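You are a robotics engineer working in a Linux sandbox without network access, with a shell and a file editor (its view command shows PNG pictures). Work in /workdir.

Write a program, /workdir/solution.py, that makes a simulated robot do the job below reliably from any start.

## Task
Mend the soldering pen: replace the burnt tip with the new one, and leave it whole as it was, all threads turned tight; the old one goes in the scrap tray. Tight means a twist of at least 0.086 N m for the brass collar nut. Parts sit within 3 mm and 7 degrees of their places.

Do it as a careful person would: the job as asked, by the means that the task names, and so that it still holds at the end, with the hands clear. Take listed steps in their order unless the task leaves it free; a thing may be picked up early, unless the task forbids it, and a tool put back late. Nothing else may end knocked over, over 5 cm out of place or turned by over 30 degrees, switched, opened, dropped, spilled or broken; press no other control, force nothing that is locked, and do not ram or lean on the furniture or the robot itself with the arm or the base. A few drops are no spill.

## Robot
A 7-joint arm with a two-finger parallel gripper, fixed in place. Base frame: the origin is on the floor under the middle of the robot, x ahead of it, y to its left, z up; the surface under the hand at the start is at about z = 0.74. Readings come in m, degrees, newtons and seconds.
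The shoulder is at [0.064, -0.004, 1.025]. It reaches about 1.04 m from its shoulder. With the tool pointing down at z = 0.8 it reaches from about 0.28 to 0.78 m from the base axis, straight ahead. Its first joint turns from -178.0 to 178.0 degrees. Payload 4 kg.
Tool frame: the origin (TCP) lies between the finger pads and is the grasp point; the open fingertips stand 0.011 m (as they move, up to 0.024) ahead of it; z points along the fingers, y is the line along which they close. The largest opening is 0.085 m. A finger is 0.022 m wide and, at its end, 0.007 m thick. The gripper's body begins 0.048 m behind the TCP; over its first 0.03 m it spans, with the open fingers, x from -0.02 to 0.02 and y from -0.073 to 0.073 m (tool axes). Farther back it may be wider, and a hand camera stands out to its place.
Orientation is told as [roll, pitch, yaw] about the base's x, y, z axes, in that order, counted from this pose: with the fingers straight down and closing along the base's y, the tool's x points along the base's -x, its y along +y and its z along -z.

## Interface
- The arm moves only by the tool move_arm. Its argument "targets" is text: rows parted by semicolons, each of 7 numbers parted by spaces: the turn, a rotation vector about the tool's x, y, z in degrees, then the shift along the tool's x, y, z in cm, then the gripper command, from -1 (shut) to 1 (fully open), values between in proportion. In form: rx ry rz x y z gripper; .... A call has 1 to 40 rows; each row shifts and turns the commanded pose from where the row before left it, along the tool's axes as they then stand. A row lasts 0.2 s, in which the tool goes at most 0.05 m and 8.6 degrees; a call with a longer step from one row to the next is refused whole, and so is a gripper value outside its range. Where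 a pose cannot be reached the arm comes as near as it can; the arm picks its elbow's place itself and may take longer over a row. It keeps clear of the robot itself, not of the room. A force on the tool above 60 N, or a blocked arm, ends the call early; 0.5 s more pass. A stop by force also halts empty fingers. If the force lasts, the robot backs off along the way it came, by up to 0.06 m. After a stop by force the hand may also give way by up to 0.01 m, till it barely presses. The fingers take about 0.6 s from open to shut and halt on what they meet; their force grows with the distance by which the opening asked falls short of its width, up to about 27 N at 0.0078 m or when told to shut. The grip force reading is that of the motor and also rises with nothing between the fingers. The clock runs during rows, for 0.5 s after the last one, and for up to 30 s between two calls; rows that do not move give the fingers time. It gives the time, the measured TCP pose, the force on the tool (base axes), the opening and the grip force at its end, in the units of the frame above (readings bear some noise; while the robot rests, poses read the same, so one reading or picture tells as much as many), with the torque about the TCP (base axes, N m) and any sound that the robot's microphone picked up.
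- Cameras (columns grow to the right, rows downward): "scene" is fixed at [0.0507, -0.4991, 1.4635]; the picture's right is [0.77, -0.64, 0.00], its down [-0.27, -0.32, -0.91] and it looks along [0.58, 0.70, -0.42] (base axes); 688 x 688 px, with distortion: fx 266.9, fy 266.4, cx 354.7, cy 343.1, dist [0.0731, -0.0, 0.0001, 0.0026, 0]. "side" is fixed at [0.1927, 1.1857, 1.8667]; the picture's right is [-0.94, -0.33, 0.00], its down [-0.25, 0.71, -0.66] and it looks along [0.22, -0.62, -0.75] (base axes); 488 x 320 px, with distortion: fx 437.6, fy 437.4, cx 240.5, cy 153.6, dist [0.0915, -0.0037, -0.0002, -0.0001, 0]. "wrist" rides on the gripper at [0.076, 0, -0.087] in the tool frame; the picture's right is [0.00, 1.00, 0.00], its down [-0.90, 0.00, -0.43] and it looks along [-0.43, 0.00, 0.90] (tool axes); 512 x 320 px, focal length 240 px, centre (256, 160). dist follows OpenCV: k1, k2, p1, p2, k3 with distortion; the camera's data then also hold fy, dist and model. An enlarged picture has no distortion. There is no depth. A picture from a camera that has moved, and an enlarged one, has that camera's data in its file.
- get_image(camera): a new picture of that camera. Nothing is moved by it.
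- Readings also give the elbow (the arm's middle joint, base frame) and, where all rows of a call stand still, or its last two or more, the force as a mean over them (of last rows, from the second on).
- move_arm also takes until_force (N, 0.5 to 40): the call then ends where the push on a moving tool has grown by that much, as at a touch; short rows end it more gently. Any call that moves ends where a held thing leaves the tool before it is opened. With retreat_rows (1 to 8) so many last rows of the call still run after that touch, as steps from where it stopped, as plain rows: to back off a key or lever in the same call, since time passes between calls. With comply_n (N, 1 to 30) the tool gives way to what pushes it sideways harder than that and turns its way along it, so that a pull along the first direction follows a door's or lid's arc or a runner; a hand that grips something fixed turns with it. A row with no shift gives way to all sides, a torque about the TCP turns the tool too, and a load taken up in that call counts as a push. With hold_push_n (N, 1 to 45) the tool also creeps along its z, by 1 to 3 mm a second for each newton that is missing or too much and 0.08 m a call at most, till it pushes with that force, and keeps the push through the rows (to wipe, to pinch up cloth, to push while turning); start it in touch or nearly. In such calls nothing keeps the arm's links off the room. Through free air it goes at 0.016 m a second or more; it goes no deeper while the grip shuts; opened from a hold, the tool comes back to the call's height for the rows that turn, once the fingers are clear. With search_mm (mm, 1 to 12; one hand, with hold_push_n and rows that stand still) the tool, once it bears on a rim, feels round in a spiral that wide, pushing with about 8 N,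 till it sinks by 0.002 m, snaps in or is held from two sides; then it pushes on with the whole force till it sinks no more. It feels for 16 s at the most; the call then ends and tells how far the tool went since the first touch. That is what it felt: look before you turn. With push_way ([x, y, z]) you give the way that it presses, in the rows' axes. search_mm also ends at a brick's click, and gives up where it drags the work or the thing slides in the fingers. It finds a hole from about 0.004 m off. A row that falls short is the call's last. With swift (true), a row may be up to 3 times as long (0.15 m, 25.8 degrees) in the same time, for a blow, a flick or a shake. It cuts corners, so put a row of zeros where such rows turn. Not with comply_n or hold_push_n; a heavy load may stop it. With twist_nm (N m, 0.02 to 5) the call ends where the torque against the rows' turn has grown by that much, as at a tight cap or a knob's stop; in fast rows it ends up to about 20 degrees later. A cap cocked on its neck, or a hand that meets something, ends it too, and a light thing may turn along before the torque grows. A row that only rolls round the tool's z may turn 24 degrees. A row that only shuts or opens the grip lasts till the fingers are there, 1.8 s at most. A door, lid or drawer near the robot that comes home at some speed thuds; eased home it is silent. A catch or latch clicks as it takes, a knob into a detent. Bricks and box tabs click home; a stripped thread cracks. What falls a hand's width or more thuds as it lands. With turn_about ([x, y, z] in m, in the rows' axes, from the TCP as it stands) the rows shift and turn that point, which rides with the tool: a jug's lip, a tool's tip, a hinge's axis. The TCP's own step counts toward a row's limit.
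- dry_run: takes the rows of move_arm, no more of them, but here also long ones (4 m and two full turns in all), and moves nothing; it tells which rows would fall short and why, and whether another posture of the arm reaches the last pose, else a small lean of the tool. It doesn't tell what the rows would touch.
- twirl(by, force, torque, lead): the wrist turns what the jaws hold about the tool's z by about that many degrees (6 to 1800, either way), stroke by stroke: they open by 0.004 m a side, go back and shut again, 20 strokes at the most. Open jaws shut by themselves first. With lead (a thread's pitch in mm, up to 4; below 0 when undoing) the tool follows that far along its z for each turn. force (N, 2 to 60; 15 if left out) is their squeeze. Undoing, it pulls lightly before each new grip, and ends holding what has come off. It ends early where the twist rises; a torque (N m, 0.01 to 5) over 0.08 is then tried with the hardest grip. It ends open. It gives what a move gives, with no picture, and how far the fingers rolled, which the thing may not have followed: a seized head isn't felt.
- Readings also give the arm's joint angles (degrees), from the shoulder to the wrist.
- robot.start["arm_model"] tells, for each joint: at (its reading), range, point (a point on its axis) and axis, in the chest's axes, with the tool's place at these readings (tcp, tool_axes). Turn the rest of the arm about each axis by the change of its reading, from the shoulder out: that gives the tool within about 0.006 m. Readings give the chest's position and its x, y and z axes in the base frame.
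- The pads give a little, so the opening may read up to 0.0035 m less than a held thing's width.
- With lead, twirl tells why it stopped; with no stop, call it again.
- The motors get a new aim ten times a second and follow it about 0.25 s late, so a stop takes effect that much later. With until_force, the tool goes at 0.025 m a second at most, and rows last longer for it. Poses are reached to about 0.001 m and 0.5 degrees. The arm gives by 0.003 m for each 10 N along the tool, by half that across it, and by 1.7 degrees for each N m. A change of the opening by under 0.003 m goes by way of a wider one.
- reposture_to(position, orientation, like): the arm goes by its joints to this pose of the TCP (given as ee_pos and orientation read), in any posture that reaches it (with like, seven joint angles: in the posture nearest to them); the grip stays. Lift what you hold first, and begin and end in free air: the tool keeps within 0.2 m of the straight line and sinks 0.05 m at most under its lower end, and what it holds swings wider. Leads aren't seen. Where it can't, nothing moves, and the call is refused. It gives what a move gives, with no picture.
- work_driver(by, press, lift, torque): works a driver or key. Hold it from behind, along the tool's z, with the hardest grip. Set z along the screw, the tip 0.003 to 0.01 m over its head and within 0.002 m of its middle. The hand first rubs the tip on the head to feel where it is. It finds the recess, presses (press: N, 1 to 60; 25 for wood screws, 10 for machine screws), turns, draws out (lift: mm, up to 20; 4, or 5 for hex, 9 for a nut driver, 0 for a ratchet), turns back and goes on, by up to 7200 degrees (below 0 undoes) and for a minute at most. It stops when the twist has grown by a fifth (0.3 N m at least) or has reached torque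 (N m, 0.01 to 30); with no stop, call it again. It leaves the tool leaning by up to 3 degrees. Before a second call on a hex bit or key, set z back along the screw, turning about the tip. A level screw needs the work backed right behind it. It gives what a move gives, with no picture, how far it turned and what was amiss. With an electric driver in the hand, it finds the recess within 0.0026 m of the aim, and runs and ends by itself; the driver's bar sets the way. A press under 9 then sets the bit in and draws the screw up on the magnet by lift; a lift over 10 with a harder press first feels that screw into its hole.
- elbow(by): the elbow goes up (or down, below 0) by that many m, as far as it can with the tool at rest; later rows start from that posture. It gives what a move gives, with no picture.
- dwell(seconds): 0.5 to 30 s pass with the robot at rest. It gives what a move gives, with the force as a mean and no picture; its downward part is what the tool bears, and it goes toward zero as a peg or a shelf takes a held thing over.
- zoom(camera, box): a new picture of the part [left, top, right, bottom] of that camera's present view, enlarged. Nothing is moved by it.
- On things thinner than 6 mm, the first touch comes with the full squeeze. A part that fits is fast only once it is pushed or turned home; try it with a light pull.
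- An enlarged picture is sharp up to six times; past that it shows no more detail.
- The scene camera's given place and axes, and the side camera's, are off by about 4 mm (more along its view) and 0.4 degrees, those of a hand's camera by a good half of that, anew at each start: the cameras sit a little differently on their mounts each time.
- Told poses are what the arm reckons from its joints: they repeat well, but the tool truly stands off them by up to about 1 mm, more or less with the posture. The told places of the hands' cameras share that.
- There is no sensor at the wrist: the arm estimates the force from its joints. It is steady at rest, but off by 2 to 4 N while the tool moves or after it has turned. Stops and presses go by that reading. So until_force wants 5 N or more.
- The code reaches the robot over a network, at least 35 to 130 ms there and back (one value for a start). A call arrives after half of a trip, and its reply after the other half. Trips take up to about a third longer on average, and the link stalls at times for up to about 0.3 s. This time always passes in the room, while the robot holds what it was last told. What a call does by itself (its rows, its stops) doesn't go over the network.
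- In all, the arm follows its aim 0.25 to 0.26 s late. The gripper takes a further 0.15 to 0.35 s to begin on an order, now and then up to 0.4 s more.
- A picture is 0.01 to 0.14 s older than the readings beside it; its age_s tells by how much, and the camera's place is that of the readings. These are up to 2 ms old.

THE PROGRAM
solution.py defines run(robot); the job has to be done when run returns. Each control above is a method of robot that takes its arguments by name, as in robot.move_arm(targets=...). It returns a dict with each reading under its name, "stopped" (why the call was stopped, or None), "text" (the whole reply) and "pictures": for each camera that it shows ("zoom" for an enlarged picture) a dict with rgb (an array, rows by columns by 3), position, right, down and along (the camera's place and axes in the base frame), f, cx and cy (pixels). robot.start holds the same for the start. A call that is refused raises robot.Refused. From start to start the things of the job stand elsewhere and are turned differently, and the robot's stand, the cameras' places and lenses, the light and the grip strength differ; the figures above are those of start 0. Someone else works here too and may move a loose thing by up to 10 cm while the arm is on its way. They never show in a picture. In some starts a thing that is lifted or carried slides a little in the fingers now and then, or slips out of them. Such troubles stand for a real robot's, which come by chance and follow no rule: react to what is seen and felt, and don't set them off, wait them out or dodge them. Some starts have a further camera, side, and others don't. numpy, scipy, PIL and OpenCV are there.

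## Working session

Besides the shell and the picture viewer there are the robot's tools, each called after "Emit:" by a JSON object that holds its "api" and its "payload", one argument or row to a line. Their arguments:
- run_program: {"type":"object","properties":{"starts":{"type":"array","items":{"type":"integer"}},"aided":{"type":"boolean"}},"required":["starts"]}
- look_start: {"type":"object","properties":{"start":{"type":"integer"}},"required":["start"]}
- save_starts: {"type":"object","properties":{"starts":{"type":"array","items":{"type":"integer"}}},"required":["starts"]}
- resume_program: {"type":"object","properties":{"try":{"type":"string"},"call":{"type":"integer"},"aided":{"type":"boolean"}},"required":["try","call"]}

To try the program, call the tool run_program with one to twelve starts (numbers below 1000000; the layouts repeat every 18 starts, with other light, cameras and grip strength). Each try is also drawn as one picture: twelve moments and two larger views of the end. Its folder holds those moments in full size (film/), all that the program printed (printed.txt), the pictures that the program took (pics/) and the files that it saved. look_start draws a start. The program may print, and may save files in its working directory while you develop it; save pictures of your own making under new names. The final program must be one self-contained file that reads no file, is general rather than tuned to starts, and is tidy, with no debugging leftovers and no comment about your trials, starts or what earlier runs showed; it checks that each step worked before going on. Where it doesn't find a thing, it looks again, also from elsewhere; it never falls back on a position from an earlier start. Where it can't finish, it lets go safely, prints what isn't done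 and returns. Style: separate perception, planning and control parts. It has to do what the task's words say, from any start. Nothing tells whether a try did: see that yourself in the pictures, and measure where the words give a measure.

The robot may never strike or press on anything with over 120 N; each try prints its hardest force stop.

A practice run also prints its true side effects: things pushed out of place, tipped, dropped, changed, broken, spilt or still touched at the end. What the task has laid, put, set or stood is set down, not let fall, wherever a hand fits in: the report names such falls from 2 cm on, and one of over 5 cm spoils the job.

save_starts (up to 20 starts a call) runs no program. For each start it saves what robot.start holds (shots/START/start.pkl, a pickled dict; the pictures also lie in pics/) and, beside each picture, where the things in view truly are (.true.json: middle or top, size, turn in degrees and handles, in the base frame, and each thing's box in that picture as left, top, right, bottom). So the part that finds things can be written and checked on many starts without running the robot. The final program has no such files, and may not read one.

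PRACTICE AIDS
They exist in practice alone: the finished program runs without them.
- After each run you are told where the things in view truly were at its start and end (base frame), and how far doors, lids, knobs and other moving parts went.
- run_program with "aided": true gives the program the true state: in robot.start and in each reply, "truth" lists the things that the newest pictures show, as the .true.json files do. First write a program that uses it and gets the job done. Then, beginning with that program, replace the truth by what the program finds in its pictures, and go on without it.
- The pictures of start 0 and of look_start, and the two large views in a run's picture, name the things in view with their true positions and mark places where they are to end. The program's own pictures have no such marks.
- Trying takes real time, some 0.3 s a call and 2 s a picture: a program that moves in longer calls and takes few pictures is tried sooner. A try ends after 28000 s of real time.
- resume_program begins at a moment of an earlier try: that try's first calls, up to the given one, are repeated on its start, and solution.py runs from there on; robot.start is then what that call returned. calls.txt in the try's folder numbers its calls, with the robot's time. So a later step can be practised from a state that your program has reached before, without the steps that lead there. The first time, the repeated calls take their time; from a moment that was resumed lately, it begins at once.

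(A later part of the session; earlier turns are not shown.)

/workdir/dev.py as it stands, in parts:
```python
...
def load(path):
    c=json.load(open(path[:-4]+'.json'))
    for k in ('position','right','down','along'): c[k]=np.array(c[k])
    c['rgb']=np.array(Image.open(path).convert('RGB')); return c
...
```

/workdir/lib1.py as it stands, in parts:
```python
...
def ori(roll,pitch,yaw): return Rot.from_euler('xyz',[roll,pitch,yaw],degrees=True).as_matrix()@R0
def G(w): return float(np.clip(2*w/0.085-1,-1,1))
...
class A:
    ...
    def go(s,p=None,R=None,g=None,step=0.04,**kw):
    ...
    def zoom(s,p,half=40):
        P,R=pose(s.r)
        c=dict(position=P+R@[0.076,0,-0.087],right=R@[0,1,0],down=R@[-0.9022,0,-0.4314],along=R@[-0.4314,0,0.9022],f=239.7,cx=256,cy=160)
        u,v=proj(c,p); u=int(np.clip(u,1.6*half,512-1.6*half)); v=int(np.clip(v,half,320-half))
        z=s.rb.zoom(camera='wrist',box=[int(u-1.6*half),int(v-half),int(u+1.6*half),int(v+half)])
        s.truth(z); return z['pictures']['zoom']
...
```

View /workdir/pics/m.png

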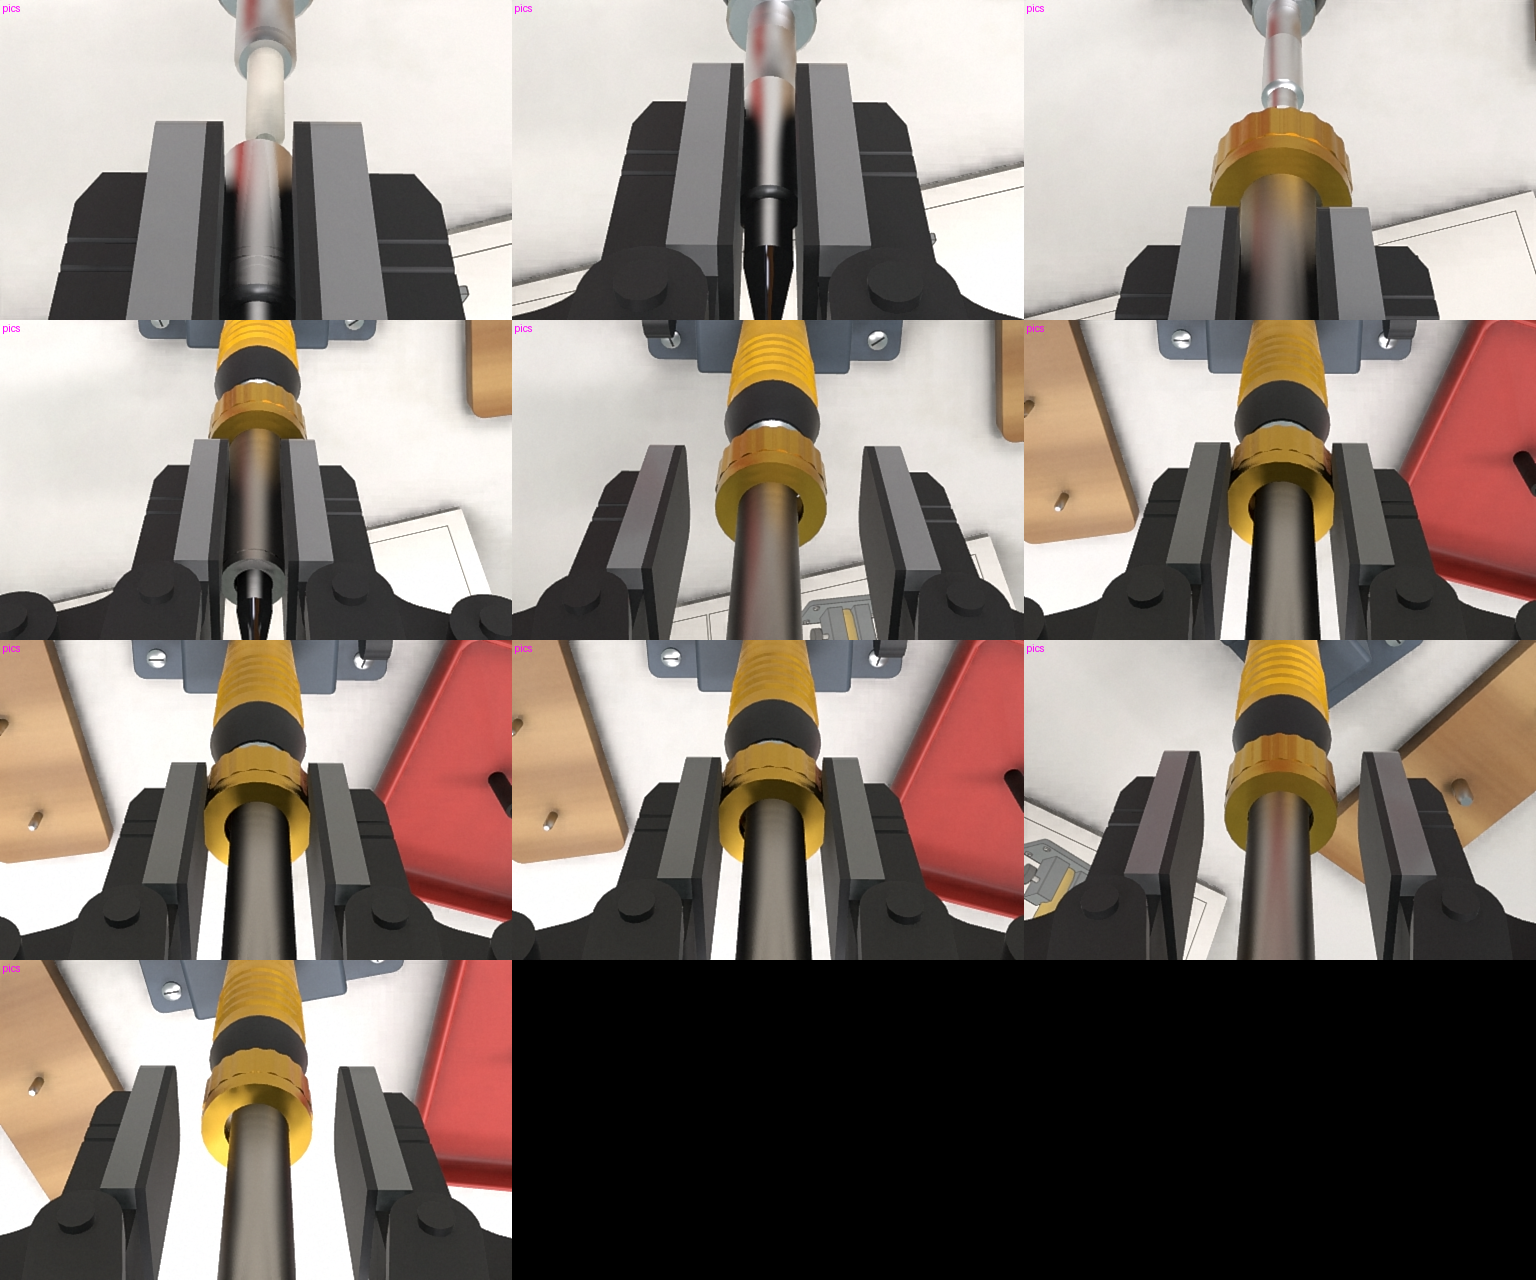

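```bash
cd /workdir; tail -3 runs/008*/calls.txt; cp lib1.py solution.py; cat >> solution.py <<'EOF'
def run(robot):
    a=A(robot,G(0.035))
    X,Y=0.45,0.3
    a.go([X,Y,1.0],ori(0,0,-90))
    a.go([X,Y,1.0],ori(0,0,0))
    a.go([X,Y,0.92])
    a.go([X,Y,0.9000],step=0.005)
    a.zoom([X,Y,0.88],60)
    def rep(tag):
        r=a.r; n=[t for t in r['truth'] if 'nut' in t['name']][0]
        print(tag,r['t'],r['orientation'],r['ft_torque'],r['ft_force'],r['grip_width'],r['grip_force'],n['yaw'],n['centre'],r['stopped'],[l for l in r['text'].split('\n') if 'sound' in l or 'crack' in l or 'hear' in l])
    for g,n in ((G(0.0195),12),(G(0.017),12),(-1,25)):
        a.r=robot.move_arm(targets=f'0 0 0 0 0 0 {g}'); rep('grip')
        for k in range(n):
            a.r=robot.move_arm(targets=f'0 0 3 0 0 0 {g}'); rep('turn')
        a.r=robot.move_arm(targets=f'0 0 0 0 0 0 {G(0.035)}'); rep('open')
        for k in range(3):
            a.r=robot.dwell(seconds=0.5); rep('dwell')
    g=-1
    a.r=robot.move_arm(targets=f'0 0 0 0 0 0 {g}'); rep('grip')
    for k in range(30):
        a.r=robot.move_arm(targets=f'0 0 -3 0 0 0 {g}'); rep('undo')
EOF
```

```text
104 481.0 s twirl
105 481.1 s zoom
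106 482.9 s move_arm
```

Emit:
{"api": "resume_program", "payload": {
  "try": "008_start4",
  "call": 106,
  "aided": true
}}

```text
start 4: the program ran to its end; ended at 569 s after 100 calls; force stops 0; side effects: it collar is still touched; picture: runs/009_start4/film.png
truly, at the start (base frame, m): new tip middle [0.352, 0.4, 0.772], turned -80.0 degrees; steel barrel middle [0.45, 0.3, 0.902], turned -90.0 degrees; brass collar nut middle [0.45, 0.3, 0.875], turned -90.0 degrees; burnt tip middle [0.45, 0.3, 0.922], turned -90.0 degrees; scrap top [0.369, 0.194, 0.744], turned -107.0 degrees; wooden tip rest middle [0.421, 0.411, 0.751], turned -80.0 degrees; scrap tray middle [0.369, 0.194, 0.749], turned -107.0 degrees
truly, at the end (base frame, m): new tip middle [0.45, 0.299, 0.922], turned 138.0 degrees; steel barrel middle [0.45, 0.299, 0.902], turned -92.0 degrees; brass collar nut middle [0.45, 0.3, 0.876], turned -168.0 degrees; burnt tip middle [0.37, 0.194, 0.766], turned -92.0 degrees; scrap top [0.369, 0.194, 0.744], turned -107.0 degrees; wooden tip rest middle [0.421, 0.411, 0.751], turned -81.0 degrees; scrap tray middle [0.369, 0.194, 0.749], turned -107.0 degrees; tip leaflet middle [0.727, 0.231, 0.873], turned -73.0 degrees; red patch plug middle [0.426, -0.013, 0.746], turned 0.0 degrees; blue patch plug middle [0.332, -0.016, 0.746], turned 0.0 degrees; yellow patch plug middle [0.285, -0.026, 0.746], turned 0.0 degrees
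] None []
undo 553.0 [0.0, 0.0, -120.4] [0.3, -0.14, -0.1] [-3.4, -0.9, 2.1] 0.0209 35.5 128.0 [0.45, 0.3, 0.875] None []
undo 553.8 [0.0, 0.0, -117.1] [0.32, -0.27, -0.23] [-3.4, -1.2, 1.3] 0.0209 34.9 131.0 [0.45, 0.3, 0.875] None []
undo 554.5 [0.0, 0.0, -114.2] [0.55, -0.16, -0.36] [-1.7, -2.2, 0.8] 0.0209 35.2 134.0 [0.45, 0.3, 0.875] None []
undo 555.2 [0.0, 0.0, -111.2] [0.23, -0.08, -0.1] [-2.0, -1.2, 0.9] 0.0209 34.9 137.0 [0.45, 0.3, 0.875] None []
undo 556.0 [0.0, 0.0, -108.1] [0.42, -0.22, 0.02] [-1.7, -1.6, 1.0] 0.0209 35.2 140.0 [0.45, 0.3, 0.875] None []
undo 556.7 [0.1, 0.0, -105.2] [0.49, -0.08, -0.23] [-1.4, -2.4, 2.0] 0.0209 34.4 143.0 [0.45, 0.3, 0.875] None []
undo 557.5 [0.1, 0.0, -102.2] [0.44, -0.2, -0.13] [-2.2, -1.8, 1.7] 0.0209 34.9 146.0 [0.45, 0.3, 0.875] None []
undo 558.2 [0.1, 0.0, -99.0] [0.29, -0.27, 0.09] [-2.7, -1.4, 1.6] 0.0209 34.7 150.0 [0.45, 0.3, 0.875] None []
undo 559.0 [0.1, 0.0, -96.0] [0.2, -0.15, -0.17] [-2.8, 0.0, 1.0] 0.0209 35.0 153.0 [0.45, 0.3, 0.875] None []
undo 559.7 [0.1, 0.0, -92.9] [0.36, -0.17, -0.02] [-2.2, -1.3, 1.3] 0.0209 34.9 156.0 [0.45, 0.3, 0.875] None []
undo 560.4 [0.1, 0.0, -90.1] [0.26, -0.04, -0.05] [-2.0, -0.4, 1.5] 0.0209 34.9 159.0 [0.45, 0.3, 0.875] None []
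undo 561.2 [0.2, 0.0, -87.0] [0.23, -0.31, -0.08] [-2.8, -0.9, 2.0] 0.0209 35.6 162.0 [0.45, 0.3, 0.875] None []
undo 561.9 [0.2, 0.0, -84.1] [0.31, -0.26, 0.03] [-3.0, -1.3, 2.3] 0.0209 34.6 165.0 [0.45, 0.3, 0.875] None []
undo 562.7 [0.2, 0.0, -81.3] [0.18, -0.22, -0.05] [-2.6, -1.3, 2.7] 0.0209 34.1 167.0 [0.45, 0.3, 0.875] None []
undo 563.4 [0.2, 0.0, -78.0] [0.24, -0.19, 0.01] [-2.9, -0.7, 1.8] 0.0209 34.9 171.0 [0.45, 0.3, 0.876] None []
undo 564.1 [0.2, -0.1, -75.1] [0.17, -0.24, 0.0] [-2.4, -0.2, 2.1] 0.0209 34.7 174.0 [0.45, 0.3, 0.876] None []
undo 564.9 [0.2, -0.1, -72.1] [0.26, -0.14, -0.1] [-2.4, -1.5, 2.2] 0.0209 34.9 177.0 [0.45, 0.3, 0.876] None []
undo 565.6 [0.2, -0.1, -69.0] [0.26, 0.02, -0.05] [-2.1, -1.8, 1.3] 0.0209 34.6 180.0 [0.45, 0.3, 0.876] None []
undo 566.4 [0.3, -0.1, -65.9] [0.32, -0.02, -0.05] [-1.7, -1.8, 1.3] 0.0209 34.9 -177.0 [0.45, 0.3, 0.876] None []
undo 567.1 [0.3, -0.1, -63.2] [0.36, -0.13, -0.08] [-1.5, -2.0, 0.8] 0.0209 34.5 -174.0 [0.45, 0.3, 0.876] None []
undo 567.8 [0.3, -0.1, -60.3] [0.37, -0.13, -0.08] [-1.5, -2.7, 1.0] 0.0209 34.4 -172.0 [0.45, 0.3, 0.876] None []
undo 568.6 [0.3, -0.1, -57.0] [0.43, -0.07, -0.01] [-0.6, -2.0, 0.5] 0.0209 35.1 -168.0 [0.45, 0.3, 0.876] None []
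```

```bash
cd /workdir/runs/009*; cat printed.txt | sed 's/burnt tip.*//; s/\[0.45, 0.3, 0.875\] None \[\]//' | cut -c1-200 | head -110
```

```text
go[0.45 0.3  1.  ] 486.1 [0.4509, 0.2997, 1.0005] [0.0, 0.2, -89.9] F [-2.0, -0.8, 1.0] [0.2, -0.04, -0.14] w 0.0351 0.0 [30.4, 27.6, -10.9, 79.4, 5.1, 73.4, 48.5] None {}
go[0.45 0.3  1.  ] 489.8 [0.4505, 0.2993, 1.0015] [0.2, 0.0, -0.2] F [1.1, 0.0, -0.6] [-0.08, 0.17, 0.08] w 0.0351 0.2 [18.7, 30.2, -30.8, 78.9, 15.3, 74.9, 129.9] None {}
go[0.45 0.3  0.92] 490.8 [0.4499, 0.3005, 0.9219] [0.2, 0.0, -0.2] F [0.3, -1.1, -1.0] [0.17, 0.09, -0.05] w 0.0351 0.0 [19.2, 34.6, -29.5, 87.4, 18.2, 62.7, 127.1] None {}
go[0.45 0.3  0.9 ] 492.3 [0.4497, 0.3, 0.9014] [0.2, 0.0, -0.2] F [1.4, -0.6, 0.3] [0.2, 0.28, -0.03] w 0.0351 0.1 [19.4, 36.0, -29.1, 89.2, 19.1, 59.7, 126.4] None {}
    new tip [0.45, 0.299, 0.922] 138.0 1 [0.9, 0.945];    steel barrel [0.45, 0.299, 0.902] -92.0 0 [0.876, 0.927];    brass collar nut [0.45, 0.3, 0.875] 132.0 0 [0.869, 0.882];    
grip 493.5 [0.3, 0.0, -0.2] [0.22, 0.23, -0.02] [1.0, 0.0, -0.3] 0.0216 6.3 132.0 
turn 494.2 [0.3, 0.1, -2.7] [0.19, 0.19, -0.04] [0.8, -0.7, -0.3] 0.0211 6.0 132.0 
turn 495.0 [0.3, 0.1, -6.0] [0.08, -0.01, -0.04] [0.1, -0.9, 0.3] 0.0211 5.6 132.0 
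turn 495.8 [0.3, 0.1, -8.9] [0.21, 0.11, -0.04] [0.7, -1.7, 0.7] 0.0209 4.6 132.0 
turn 496.6 [0.3, 0.1, -12.0] [0.3, 0.1, 0.07] [0.5, -1.8, 1.0] 0.0204 4.1 132.0 
turn 497.3 [0.3, 0.1, -14.8] [0.44, 0.21, -0.01] [0.9, -2.5, 0.5] 0.0209 4.7 132.0 
turn 498.1 [0.3, 0.1, -17.8] [0.22, 0.16, 0.02] [0.6, -2.2, 0.5] 0.0211 5.5 132.0 
turn 498.8 [0.3, 0.2, -20.9] [0.24, 0.11, -0.01] [0.9, -1.1, 1.2] 0.0211 5.8 132.0 
turn 499.5 [0.3, 0.2, -23.6] [0.23, 0.15, 0.01] [0.1, -0.9, 1.0] 0.0216 6.6 132.0 
turn 500.3 [0.3, 0.2, -26.8] [0.17, 0.08, -0.06] [-0.4, -1.0, 1.6] 0.0216 6.6 132.0 
turn 501.0 [0.3, 0.2, -29.9] [0.04, 0.04, -0.08] [-0.2, -0.3, 1.5] 0.0216 6.6 132.0 
turn 501.8 [0.2, 0.2, -32.7] [0.09, 0.07, -0.07] [0.2, -0.5, 1.2] 0.0216 6.8 132.0 
turn 502.5 [0.2, 0.2, -36.0] [0.22, -0.12, -0.15] [-0.5, -0.5, 1.4] 0.0216 6.4 132.0 
open 503.6 [0.2, 0.2, -36.0] [0.31, -0.13, -0.16] [-0.8, -0.9, 1.5] 0.0349 0.0 132.0 
dwell 504.7 [0.2, 0.2, -36.0] [0.3, -0.19, -0.1] [-0.9, -0.8, 1.3] 0.0349 0.1 132.0 
dwell 505.7 [0.2, 0.2, -36.0] [0.29, -0.11, -0.09] [-0.7, -0.7, 1.5] 0.0349 0.0 132.0 
dwell 506.8 [0.2, 0.2, -36.0] [0.26, -0.1, -0.07] [-0.8, -0.8, 1.4] 0.0349 0.0 132.0 
grip 507.9 [0.2, 0.2, -36.0] [0.14, -0.02, -0.07] [-1.3, -0.9, 3.8] 0.0216 19.6 132.0 
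turn 508.7 [0.2, 0.2, -38.9] [0.17, -0.02, 0.02] [-1.0, -0.8, 3.2] 0.0211 19.0 132.0 
turn 509.5 [0.2, 0.3, -42.1] [0.18, -0.02, 0.04] [-0.4, -1.2, 3.5] 0.0211 18.4 132.0 
turn 510.2 [0.2, 0.3, -44.9] [0.22, 0.11, 0.0] [0.1, -1.3, 1.9] 0.0209 18.7 132.0 
turn 511.0 [0.2, 0.3, -47.7] [0.25, 0.12, 0.01] [0.3, -1.4, 1.8] 0.0204 18.7 132.0 
turn 511.7 [0.1, 0.3, -50.6] [0.32, 0.13, 0.1] [0.5, -1.1, 1.6] 0.0209 18.3 132.0 
turn 512.4 [0.1, 0.3, -53.7] [0.36, 0.09, 0.1] [0.5, -1.7, 1.4] 0.0209 18.6 130.0 
turn 513.2 [0.1, 0.0, -56.8] [0.33, 0.02, 0.11] [-0.2, -1.5, 1.5] 0.0211 18.4 129.0 
turn 513.9 [0.1, 0.0, -59.5] [0.33, 0.04, 0.18] [-0.2, -2.0, 0.8] 0.0211 19.7 129.0 
turn 514.7 [0.1, 0.0, -62.7] [0.18, 0.02, 0.1] [-0.6, -0.9, 0.8] 0.0211 20.1 128.0 
turn 515.4 [0.0, 0.1, -65.8] [0.28, 0.05, 0.03] [-1.0, -1.5, 0.7] 0.0216 20.3 128.0 
turn 516.1 [0.0, 0.1, -68.8] [0.25, -0.02, 0.01] [-1.0, -1.5, 1.0] 0.0216 20.3 128.0 
turn 516.9 [0.0, 0.1, -71.6] [0.29, -0.1, 0.08] [-1.7, -1.4, 1.2] 0.0216 20.4 128.0 
open 518.0 [0.0, 0.1, -71.9] [0.29, -0.07, -0.14] [-1.7, -1.2, 0.8] 0.0356 0.1 128.0 
dwell 519.1 [0.0, 0.1, -71.9] [0.27, -0.12, -0.11] [-1.9, -1.1, 0.7] 0.0356 0.1 128.0 
dwell 520.1 [0.0, 0.1, -71.9] [0.32, -0.12, -0.1] [-1.9, -1.3, 0.6] 0.0356 0.1 128.0 
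dwell 521.1 [0.0, 0.1, -71.9] [0.29, -0.1, -0.1] [-1.8, -1.0, 1.0] 0.0356 0.1 128.0 
grip 522.3 [0.0, 0.1, -71.9] [0.3, -0.08, -0.12] [-2.0, -1.4, 1.5] 0.0216 34.7 128.0 
turn 523.0 [-0.1, 0.1, -74.8] [0.31, -0.06, -0.01] [-1.6, -1.7, 1.8] 0.0216 34.4 128.0 
turn 523.8 [-0.1, 0.1, -77.7] [0.23, -0.18, 0.05] [-2.3, -0.8, 2.0] 0.0211 34.9 128.0 
turn 524.5 [-0.1, 0.1, -80.6] [0.25, -0.16, 0.04] [-2.4, -1.2, 2.0] 0.0211 34.5 128.0 
turn 525.2 [-0.1, 0.1, -83.8] [0.2, -0.17, -0.08] [-2.0, -0.2, 1.9] 0.0209 34.6 128.0 
turn 526.0 [-0.1, 0.1, -86.7] [0.34, -0.26, 0.1] [-2.5, -1.0, 2.5] 0.0209 34.7 127.0 
turn 526.7 [-0.2, 0.1, -89.4] [0.14, -0.22, 0.26] [-2.8, -0.9, 2.9] 0.0204 34.7 127.0 
turn 527.5 [-0.2, 0.1, -92.5] [0.24, -0.04, 0.23] [-2.1, -1.3, 2.8] 0.0209 35.0 125.0 
turn 528.2 [-0.2, 0.1, -95.3] [0.14, -0.24, 0.37] [-2.8, -0.5, 2.3] 0.0209 34.4 123.0 
turn 528.9 [-0.2, 0.1, -98.3] [0.19, -0.22, 0.18] [-2.7, -0.9, 1.5] 0.0209 34.4 121.0 
turn 529.7 [-0.2, 0.1, -101.2] [0.14, -0.12, 0.4] [-1.9, -0.3, 1.6] 0.0209 35.1 119.0 
turn 530.4 [-0.3, 0.1, -104.2] [0.12, -0.12, 0.25] [-2.7, -0.4, 1.5] 0.0209 34.5 116.0 
turn 531.2 [-0.3, 0.1, -107.2] [0.26, -0.17, 0.21] [-2.4, -0.6, 0.4] 0.0211 35.3 116.0 
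turn 531.9 [-0.3, 0.1, -110.4] [0.12, -0.24, 0.35] [-2.8, -0.3, 1.1] 0.0211 34.7 115.0 
turn 532.6 [-0.2, 0.0, -113.4] [0.19, -0.23, 0.1] [-2.8, -0.5, 1.8] 0.0216 35.2 115.0 
turn 533.4 [-0.2, 0.0, -116.7] [0.28, -0.31, 0.15] [-2.9, -0.5, 2.6] 0.0216 34.2 115.0 
turn 534.1 [-0.2, 0.0, -119.7] [0.31, -0.31, 0.08] [-3.4, -1.1, 1.2] 0.0216 34.7 115.0 
turn 534.9 [-0.2, 0.0, -122.5] [0.32, -0.19, 0.13] [-2.5, -1.6, 1.5] 0.0216 34.9 115.0 
turn 535.6 [-0.3, 0.0, -125.7] [0.29, -0.29, 0.12] [-3.3, -1.6, 1.3] 0.0216 34.9 115.0 
turn 536.4 [-0.3, 0.0, -128.7] [0.3, -0.15, -0.1] [-3.3, -1.2, 1.6] 0.0211 34.6 115.0 
turn 537.1 [-0.3, 0.0, -131.7] [0.28, -0.33, 0.01] [-3.8, -1.0, 1.2] 0.0211 35.5 115.0 
turn 538.0 [-0.3, 0.0, -134.7] [0.28, -0.36, 0.06] [-4.1, -1.1, 2.4] 0.0209 35.2 115.0 
turn 538.8 [0.0, 0.0, -137.4] [0.43, -0.4, 0.17] [-3.6, -1.9, 2.4] 0.0204 34.5 115.0 
turn 539.5 [0.0, 0.0, -140.3] [0.43, -0.24, 0.31] [-3.5, -2.0, 3.1] 0.0209 34.8 114.0 
turn 540.2 [-0.1, 0.0, -143.2] [0.34, -0.12, 0.38] [-3.0, -1.9, 3.0] 0.0209 34.6 114.0 
turn 541.0 [-0.1, 0.0, -146.3] [0.41, -0.2, 0.28] [-2.2, -1.9, 2.4] 0.0211 34.8 114.0 
open 542.1 [-0.1, 0.0, -147.0] [0.32, -0.24, -0.05] [-3.1, -1.7, 1.9] 0.0349 0.0 114.0 
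dwell 543.1 [-0.1, 0.0, -147.0] [0.3, -0.26, -0.08] [-3.1, -1.6, 2.0] 0.0349 0.1 114.0 
dwell 544.2 [-0.1, 0.0, -147.0] [0.35, -0.21, -0.09] [-2.9, -1.6, 1.7] 0.0349 0.0 114.0 
dwell 545.2 [-0.1, 0.0, -147.0] [0.33, -0.25, -0.08] [-3.0, -1.6, 1.9] 0.0349 0.0 114.0 
grip 546.4 [-0.1, 0.0, -147.0] [0.35, -0.21, -0.11] [-2.8, -1.6, 2.1] 0.0211 34.8 114.0 
undo 547.1 [0.0, 0.0, -144.0] [0.19, -0.22, -0.12] [-3.1, -1.0, 1.8] 0.0211 35.2 114.0 
undo 547.9 [0.0, 0.0, -141.1] [0.25, -0.25, -0.23] [-3.5, -1.1, 1.5] 0.0209 34.4 114.0 
undo 548.6 [0.0, 0.0, -138.3] [0.36, -0.1, -0.18] [-3.1, -1.5, 1.9] 0.0204 34.6 114.0 
undo 549.3 [0.0, 0.0, -135.5] [0.41, -0.1, -0.24] [-3.1, -1.7, 1.2] 0.0209 34.9 114.0 
undo 550.1 [0.0, 0.0, -132.5] [0.32, -0.28, -0.23] [-3.8, -1.9, 1.7] 0.0209 35.2 116.0 
undo 550.8 [0.0, 0.0, -129.6] [0.47, -0.12, -0.32] [-3.0, -1.4, 1.1] 0.0209 34.8 119.0 
undo 551.5 [0.0, 0.0, -126.5] [0.36, -0.31, -0.27] [-2.5, -1.7, 1.6] 0.0209 34.7 122.0 
undo 552.3 [0.0, 0.0, -123.6] [0.42, -0.27, -0.18] [-4.2, -2.4, 2.5] 0.0209 35.1 125.0 
undo 553.0 [0.0, 0.0, -120.4] [0.3, -0.14, -0.1] [-3.4, -0.9, 2.1] 0.0209 35.5 128.0 
undo 553.8 [0.0, 0.0, -117.1] [0.32, -0.27, -0.23] [-3.4, -1.2, 1.3] 0.0209 34.9 131.0 
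undo 554.5 [0.0, 0.0, -114.2] [0.55, -0.16, -0.36] [-1.7, -2.2, 0.8] 0.0209 35.2 134.0 
undo 555.2 [0.0, 0.0, -111.2] [0.23, -0.08, -0.1] [-2.0, -1.2, 0.9] 0.0209 34.9 137.0 
undo 556.0 [0.0, 0.0, -108.1] [0.42, -0.22, 0.02] [-1.7, -1.6, 1.0] 0.0209 35.2 140.0 
undo 556.7 [0.1, 0.0, -105.2] [0.49, -0.08, -0.23] [-1.4, -2.4, 2.0] 0.0209 34.4 143.0 
undo 557.5 [0.1, 0.0, -102.2] [0.44, -0.2, -0.13] [-2.2, -1.8, 1.7] 0.0209 34.9 146.0 
undo 558.2 [0.1, 0.0, -99.0] [0.29, -0.27, 0.09] [-2.7, -1.4, 1.6] 0.0209 34.7 150.0 
undo 559.0 [0.1, 0.0, -96.0] [0.2, -0.15, -0.17] [-2.8, 0.0, 1.0] 0.0209 35.0 153.0 
undo 559.7 [0.1, 0.0, -92.9] [0.36, -0.17, -0.02] [-2.2, -1.3, 1.3] 0.0209 34.9 156.0 
undo 560.4 [0.1, 0.0, -90.1] [0.26, -0.04, -0.05] [-2.0, -0.4, 1.5] 0.0209 34.9 159.0 
undo 561.2 [0.2, 0.0, -87.0] [0.23, -0.31, -0.08] [-2.8, -0.9, 2.0] 0.0209 35.6 162.0 
undo 561.9 [0.2, 0.0, -84.1] [0.31, -0.26, 0.03] [-3.0, -1.3, 2.3] 0.0209 34.6 165.0 
undo 562.7 [0.2, 0.0, -81.3] [0.18, -0.22, -0.05] [-2.6, -1.3, 2.7] 0.0209 34.1 167.0 
undo 563.4 [0.2, 0.0, -78.0] [0.24, -0.19, 0.01] [-2.9, -0.7, 1.8] 0.0209 34.9 171.0 [0.45, 0.3, 0.876] None []
undo 564.1 [0.2, -0.1, -75.1] [0.17, -0.24, 0.0] [-2.4, -0.2, 2.1] 0.0209 34.7 174.0 [0.45, 0.3, 0.876] None []
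undo 564.9 [0.2, -0.1, -72.1] [0.26, -0.14, -0.1] [-2.4, -1.5, 2.2] 0.0209 34.9 177.0 [0.45, 0.3, 0.876] None []
undo 565.6 [0.2, -0.1, -69.0] [0.26, 0.02, -0.05] [-2.1, -1.8, 1.3] 0.0209 34.6 180.0 [0.45, 0.3, 0.876] None []
undo 566.4 [0.3, -0.1, -65.9] [0.32, -0.02, -0.05] [-1.7, -1.8, 1.3] 0.0209 34.9 -177.0 [0.45, 0.3, 0.876] None []
undo 567.1 [0.3, -0.1, -63.2] [0.36, -0.13, -0.08] [-1.5, -2.0, 0.8] 0.0209 34.5 -174.0 [0.45, 0.3, 0.876] None []
undo 567.8 [0.3, -0.1, -60.3] [0.37, -0.13, -0.08] [-1.5, -2.7, 1.0] 0.0209 34.4 -172.0 [0.45, 0.3, 0.876] None []
undo 568.6 [0.3, -0.1, -57.0] [0.43, -0.07, -0.01] [-0.6, -2.0, 0.5] 0.0209 35.1 -168.0 [0.45, 0.3, 0.876] None []
```

```bash
cd /workdir; python3 - <<'EOF'
import pickle,numpy as np
from scipy.spatial.transform import Rotation as Rot
np.set_printoptions(precision=4,suppress=True)
for s in range(0,18,3):
    d=pickle.load(open(f'shots/{s}/start.pkl','rb')); c=d['pictures']['wrist']
    R=np.array(d['arm_model']['tool_axes']).T; R=np.array(d['chest axes']).T@R
    print(s,R.T@(c['position']-d['ee_pos']),R.T@c['right'],R.T@c['along'])
EOF
cat > aided1.py <<'EOF'
import numpy as np, pickle
from scipy.spatial.transform import Rotation as Rot
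R0=np.diag([-1.,1,-1])
def pose(r):
    return np.array(r['ee_pos']), Rot.from_euler('xyz',r['orientation'],degrees=True).as_matrix()@R0
def ori(yaw,pitch=0): return Rot.from_euler('xyz',[0,pitch,yaw],degrees=True).as_matrix()@R0
def G(w): return float(np.clip(2*w/0.085-1,-1,1))
def proj(c,p):
    d=np.array(p)-c['position']; z=d@c['along']
    return c['cx']+c['f']*(d@c['right'])/z, c['cy']+c['f']*(d@c['down'])/z
NAMES={'new tip':'new','burnt tip':'old','steel barrel':'bar','brass collar nut':'nut','wooden tip rest':'rest','scrap tray':'tray'}
class Lost(Exception): pass
class A:
    def __init__(s,robot):
        s.rb=robot; s.r=robot.start; s.g=1; s.T={}; s.pics=[]
        s.p,s.R=pose(s.r); s.truth(s.r)
    def truth(s,r):
        out=''
        for t in r.get('truth',[]):
            n=NAMES.get(t['name'])
            if n:
                v=(t['centre'],t['yaw'],t['tilt'])
                if s.T.get(n)!=v: out+=f' | {n} {v}'
                s.T[n]=v
        return out
    def show(s,tag):
        r=s.r
        extra={k:v for k,v in r.items() if k not in ('t','ee_pos','orientation','ft_force','ft_torque','grip_width','grip_force','joint angles','stopped','text','pictures','truth','elbow','chest position','chest axes','mean force',"joints allow a turn about the tool's z of") and not k.startswith('stopped')}
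        print(tag,r['t'],r['ee_pos'],r['orientation'],'F',r['ft_force'],r['ft_torque'][2],'w',r['grip_width'],r['grip_force'],[round(j) for j in r['joint angles']],(r['stopped'] or '')[:70],extra or '',s.truth(r))
    def rows(s,tag,rows,**kw):
        s.r=s.rb.move_arm(targets='; '.join(' '.join(f'{v:.4f}' for v in r) for r in rows),**kw); s.show(tag)
    def go(s,p=None,R=None,w=None,step=0.04,deg=8,fix=0,**kw):
        p=s.p if p is None else np.array(p,float); R=s.R if R is None else R
        if w is not None: s.g=G(w)
        if fix:
            e=pose(s.r)[0]-s.p; e[2]=0; s.p=s.p+fix*e
        rv=Rot.from_matrix(s.R.T@R).as_rotvec()
        n=int(max(1,np.ceil(np.linalg.norm(p-s.p)/step),np.ceil(np.degrees(np.linalg.norm(rv))/deg)))
        rows=[]
        for i in range(n):
            Ri=s.R@Rot.from_rotvec(rv*i/n).as_matrix()
            rows.append([*np.degrees(rv/n),*(Ri.T@(p-s.p)/n*100),s.g])
        s.rows(f'go{np.round(p,4)}',rows,**kw)
        if s.r['stopped']: s.p,s.R=pose(s.r)
        else: s.p,s.R=p,R
        if np.linalg.norm(pose(s.r)[0]-s.p)>0.003: print('resync'); s.p=pose(s.r)[0]
    def keep(s,tag,z,cam):
        o=s.truth(z)
        if o: print('   pic',tag,o)
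        s.pics.append(dict(tag=tag,pic=z['pictures'][cam],r={k:s.r[k] for k in ('t','ee_pos','orientation','grip_width','joint angles')},T=dict(s.T)))
    def full(s,tag): s.keep(tag,s.rb.get_image(camera='wrist'),'wrist')
    def box(s,tag,b): s.keep(tag,s.rb.zoom(camera='wrist',box=b),'zoom')
    def zoom(s,tag,p,half=40):
        P,R=pose(s.r)
        c=dict(position=P+R@[0.076,0,-0.087],right=R@[0,1,0],down=R@[-0.9022,0,-0.4314],along=R@[-0.4314,0,0.9022],f=239.7,cx=256,cy=160)
        u,v=proj(c,p); u=int(np.clip(u,1.6*half,512-1.6*half)); v=int(np.clip(v,half,320-half))
        s.box(tag,[int(u-1.6*half),int(v-half),int(u+1.6*half),int(v+half)])
    def xy(s,n): return np.array(s.T[n][0][:2])
    def held(s,tag):
        s.box(tag,[128,150,384,310])
        if s.r['grip_width']<0.004:
            s.r=s.rb.dwell(seconds=2); s.show('lost'); s.full('lost'); raise Lost()
def heading(a,b): return np.degrees(np.arctan2(b[1]-a[1],b[0]-a[0]))
def side(yaw): return np.array([-np.sin(np.radians(yaw)),np.cos(np.radians(yaw))])
def job(a):
    a.go([0.42,0.35,1.13],ori(0)); a.full('over')
    pen=a.xy('nut')
    def peg():
        y=np.radians(a.T['rest'][1]+90); return a.xy('rest')+0.027*np.array([np.cos(y),np.sin(y)])
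    def yawat(p): return float(np.clip(heading(p,pen),-75,75))
    a.go([*pen,1.0]); a.full('pen_far')
    a.box('fl',[64,185,192,265]); a.box('fr',[320,185,448,265])
    a.go([*pen,0.96])
    for y in (-80,0,80):
        a.go(R=ori(y)); a.zoom(f'pen{y}',[*pen,0.905],55)
    for d in (-0.03,0.03):
        a.go([*(pen+d*side(0)),0.975],ori(0)); a.zoom(f'pens{d}',[*pen,0.905],55)
    a.go([*pen,0.96],ori(60),w=0.034)
    a.go([*pen,0.92],fix=0.7); a.go([*pen,0.900],fix=0.7,step=0.005,until_force=8)
    a.zoom('nut_tight',[*pen,0.88],40)
    op=G(0.034)
    for k in range(16):
        a.rows('undo',[[0,0,0,0,0,0,op]]+[[0,0,20,0,0,0,op]]*10+[[0,0,0,0,0,0,op],[0,0,0,0,0,0,-1]]+[[0,0,-20,0,0,-20/3600,-1]]*10)
        a.p[2]+=0.001*200/360; a.g=-1
        if k>=10:
            z=a.p[2]; a.go([*a.p[:2],z+0.005],step=0.001,until_force=6); free=not a.r['stopped']
            a.go([*pen,z],ori(60),step=0.002)
            if free: break
    a.go(w=0.034); a.go([*pen,0.93],ori(0)); a.go([*pen,0.920],fix=0.7); a.zoom('nut_loose',[*pen,0.9],60)
    a.go(w=0); a.held('bar_grip')
    a.go([*pen,1.005],step=0.008); a.held('bar_up')
    p=peg(); y=yawat(p)
    a.go([*p,1.005],ori(y)); a.full('bar_rest'); a.held('bar_carry'); p=peg()
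    for d in (-0.03,0.03):
        a.go([*(p+d*side(y)),0.85]); a.zoom(f'peg{d}',[*p,0.756],30); a.full(f'pegfull{d}')
    p=peg()
    a.go([*p,0.835]); a.go([*p,0.82],fix=0.7); a.held('bar_pre')
    a.go([*p,0.790],fix=0.7,step=0.003,until_force=6); a.held('bar_set')
    a.go(w=0.034); a.go([*p,0.99]); a.go([*pen,0.99],ori(0)); a.go([*pen,0.955]); a.zoom('old',[*pen,0.91],50)
    a.go([*pen,0.928],fix=0.7); a.go(w=0); a.held('old_grip')
    a.go([*pen,0.965],step=0.006); a.held('old_up')
    t=a.xy('tray'); y=yawat(t)
    a.go([*t,0.965],ori(y)); a.full('tray'); a.held('old_carry'); t=a.xy('tray')
    a.go([*t,0.79]); a.held('old_pre'); a.go([*t,0.768],step=0.003,until_force=6)
    a.go(w=0.034); a.go([*t,0.87]); a.full('tray_done'); a.go([*t,0.97])
    a.go([*pen,0.97],ori(0)); a.go([*pen,0.945]); a.zoom('bare',[*pen,0.895],40); a.go([*pen,0.97])
    n=a.xy('new'); y=yawat(n)
    a.go([*n,0.97],ori(y),w=0.085); a.full('new_far'); n=a.xy('new')
    for d in (-0.03,0.03):
        a.go([*(n+d*side(y)),0.835]); a.zoom(f'new{d}',[*n,0.772],35); a.full(f'newfull{d}')
    n=a.xy('new')
    a.go([*n,0.825],w=0.03); a.zoom('new0',[*n,0.772],35); a.go([*n,0.80],fix=0.7); a.go([*n,0.779],fix=0.7); a.zoom('new_between',[*n,0.772],50)
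    a.go(w=0); a.held('new_grip'); a.go([*n,0.81],step=0.006); a.held('new_up')
    a.go([*n,0.97]); a.go([*pen,0.97],ori(0)); a.go([*pen,0.96],fix=0.7); a.go([*pen,0.953],fix=0.7); a.held('new_pre')
    a.go([*pen,0.925],fix=0.7,step=0.003,until_force=6); a.held('new_set')
    a.go(w=0.034); a.go([*pen,0.955]); a.zoom('new_on',[*pen,0.91],50); a.go([*pen,0.99])
    b=a.xy('bar'); y=yawat(b)
    a.go([*b,0.99],ori(y),w=0.085); a.full('bar_far'); b=a.xy('bar')
    for d in (-0.03,0.03):
        a.go([*(b+d*side(y)),0.84]); a.zoom(f'bar{d}',[*b,0.775],40)
    b=a.xy('bar')
    a.go([*b,0.835],w=0.034); a.go([*b,0.815],fix=0.7); a.go([*b,0.794],fix=0.7); a.go(w=0); a.held('bar2_grip')
    a.go([*b,0.82],step=0.006); a.held('bar2_up'); a.go([*b,1.015]); a.go([*pen,1.015],ori(0)); a.go([*pen,1.002],fix=0.7); a.held('bar2_pre')
    a.go([*pen,0.975],fix=0.7,step=0.005,until_force=6); a.go([*pen,0.916],fix=0.7,step=0.005,until_force=6); a.held('bar2_set')
    a.go(w=0.034); a.go([*pen,0.92],ori(60)); a.go([*pen,0.9062],fix=0.7); a.zoom('nut_on',[*pen,0.88],40)
    g=G(0.016)
    for k in range(12):
        a.rows('do',[[0,0,0,0,0,0,g]]+[[0,0,20,0,0,20/3600*(k<11),g]]*10); a.p[2]-=0.001*200/360*(k<11)
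        a.rows('back',[[0,0,0,0,0,0,op]]+[[0,0,-20,0,0,0,op]]*10)
    a.zoom('nut_done',[*pen,0.88],40)
    a.go([*pen,0.96],ori(0)); a.zoom('done',[*pen,0.905],55); a.go([*pen,1.05])
def run(robot):
    a=A(robot)
    try: job(a)
    except Lost: print('LOST')
    finally:
        for p in a.pics: p['pic']={k:v for k,v in p['pic'].items() if k!='rgb'}
        pickle.dump(a.pics,open('log.pkl','wb'))
EOF
cp aided1.py solution.py; df -h /workdir
```

```text
0 [ 0.0755  0.     -0.0864] [ 0.0008  1.     -0.0019] [-0.4314  0.0021  0.9022]
3 [ 0.0758  0.0003 -0.0866] [0.0009 1.     0.0002] [-0.4298  0.0002  0.903 ]
6 [ 0.0759 -0.0001 -0.0867] [-0.0006  1.     -0.0016] [-0.4298  0.0012  0.903 ]
9 [ 0.0758 -0.0002 -0.0866] [-0.0005  1.      0.0022] [-0.4321 -0.0022  0.9018]
12 [ 0.0761  0.0001 -0.0867] [-0.0007  1.     -0.002 ] [-0.4317  0.0015  0.9021]
15 [ 0.0761  0.0001 -0.0863] [-0.0003  1.     -0.0005] [-0.43    0.0003  0.9028]
Filesystem      Size  Used Avail Use% Mounted on
/dev/vda        252G  1.5G   80G   2% /
```

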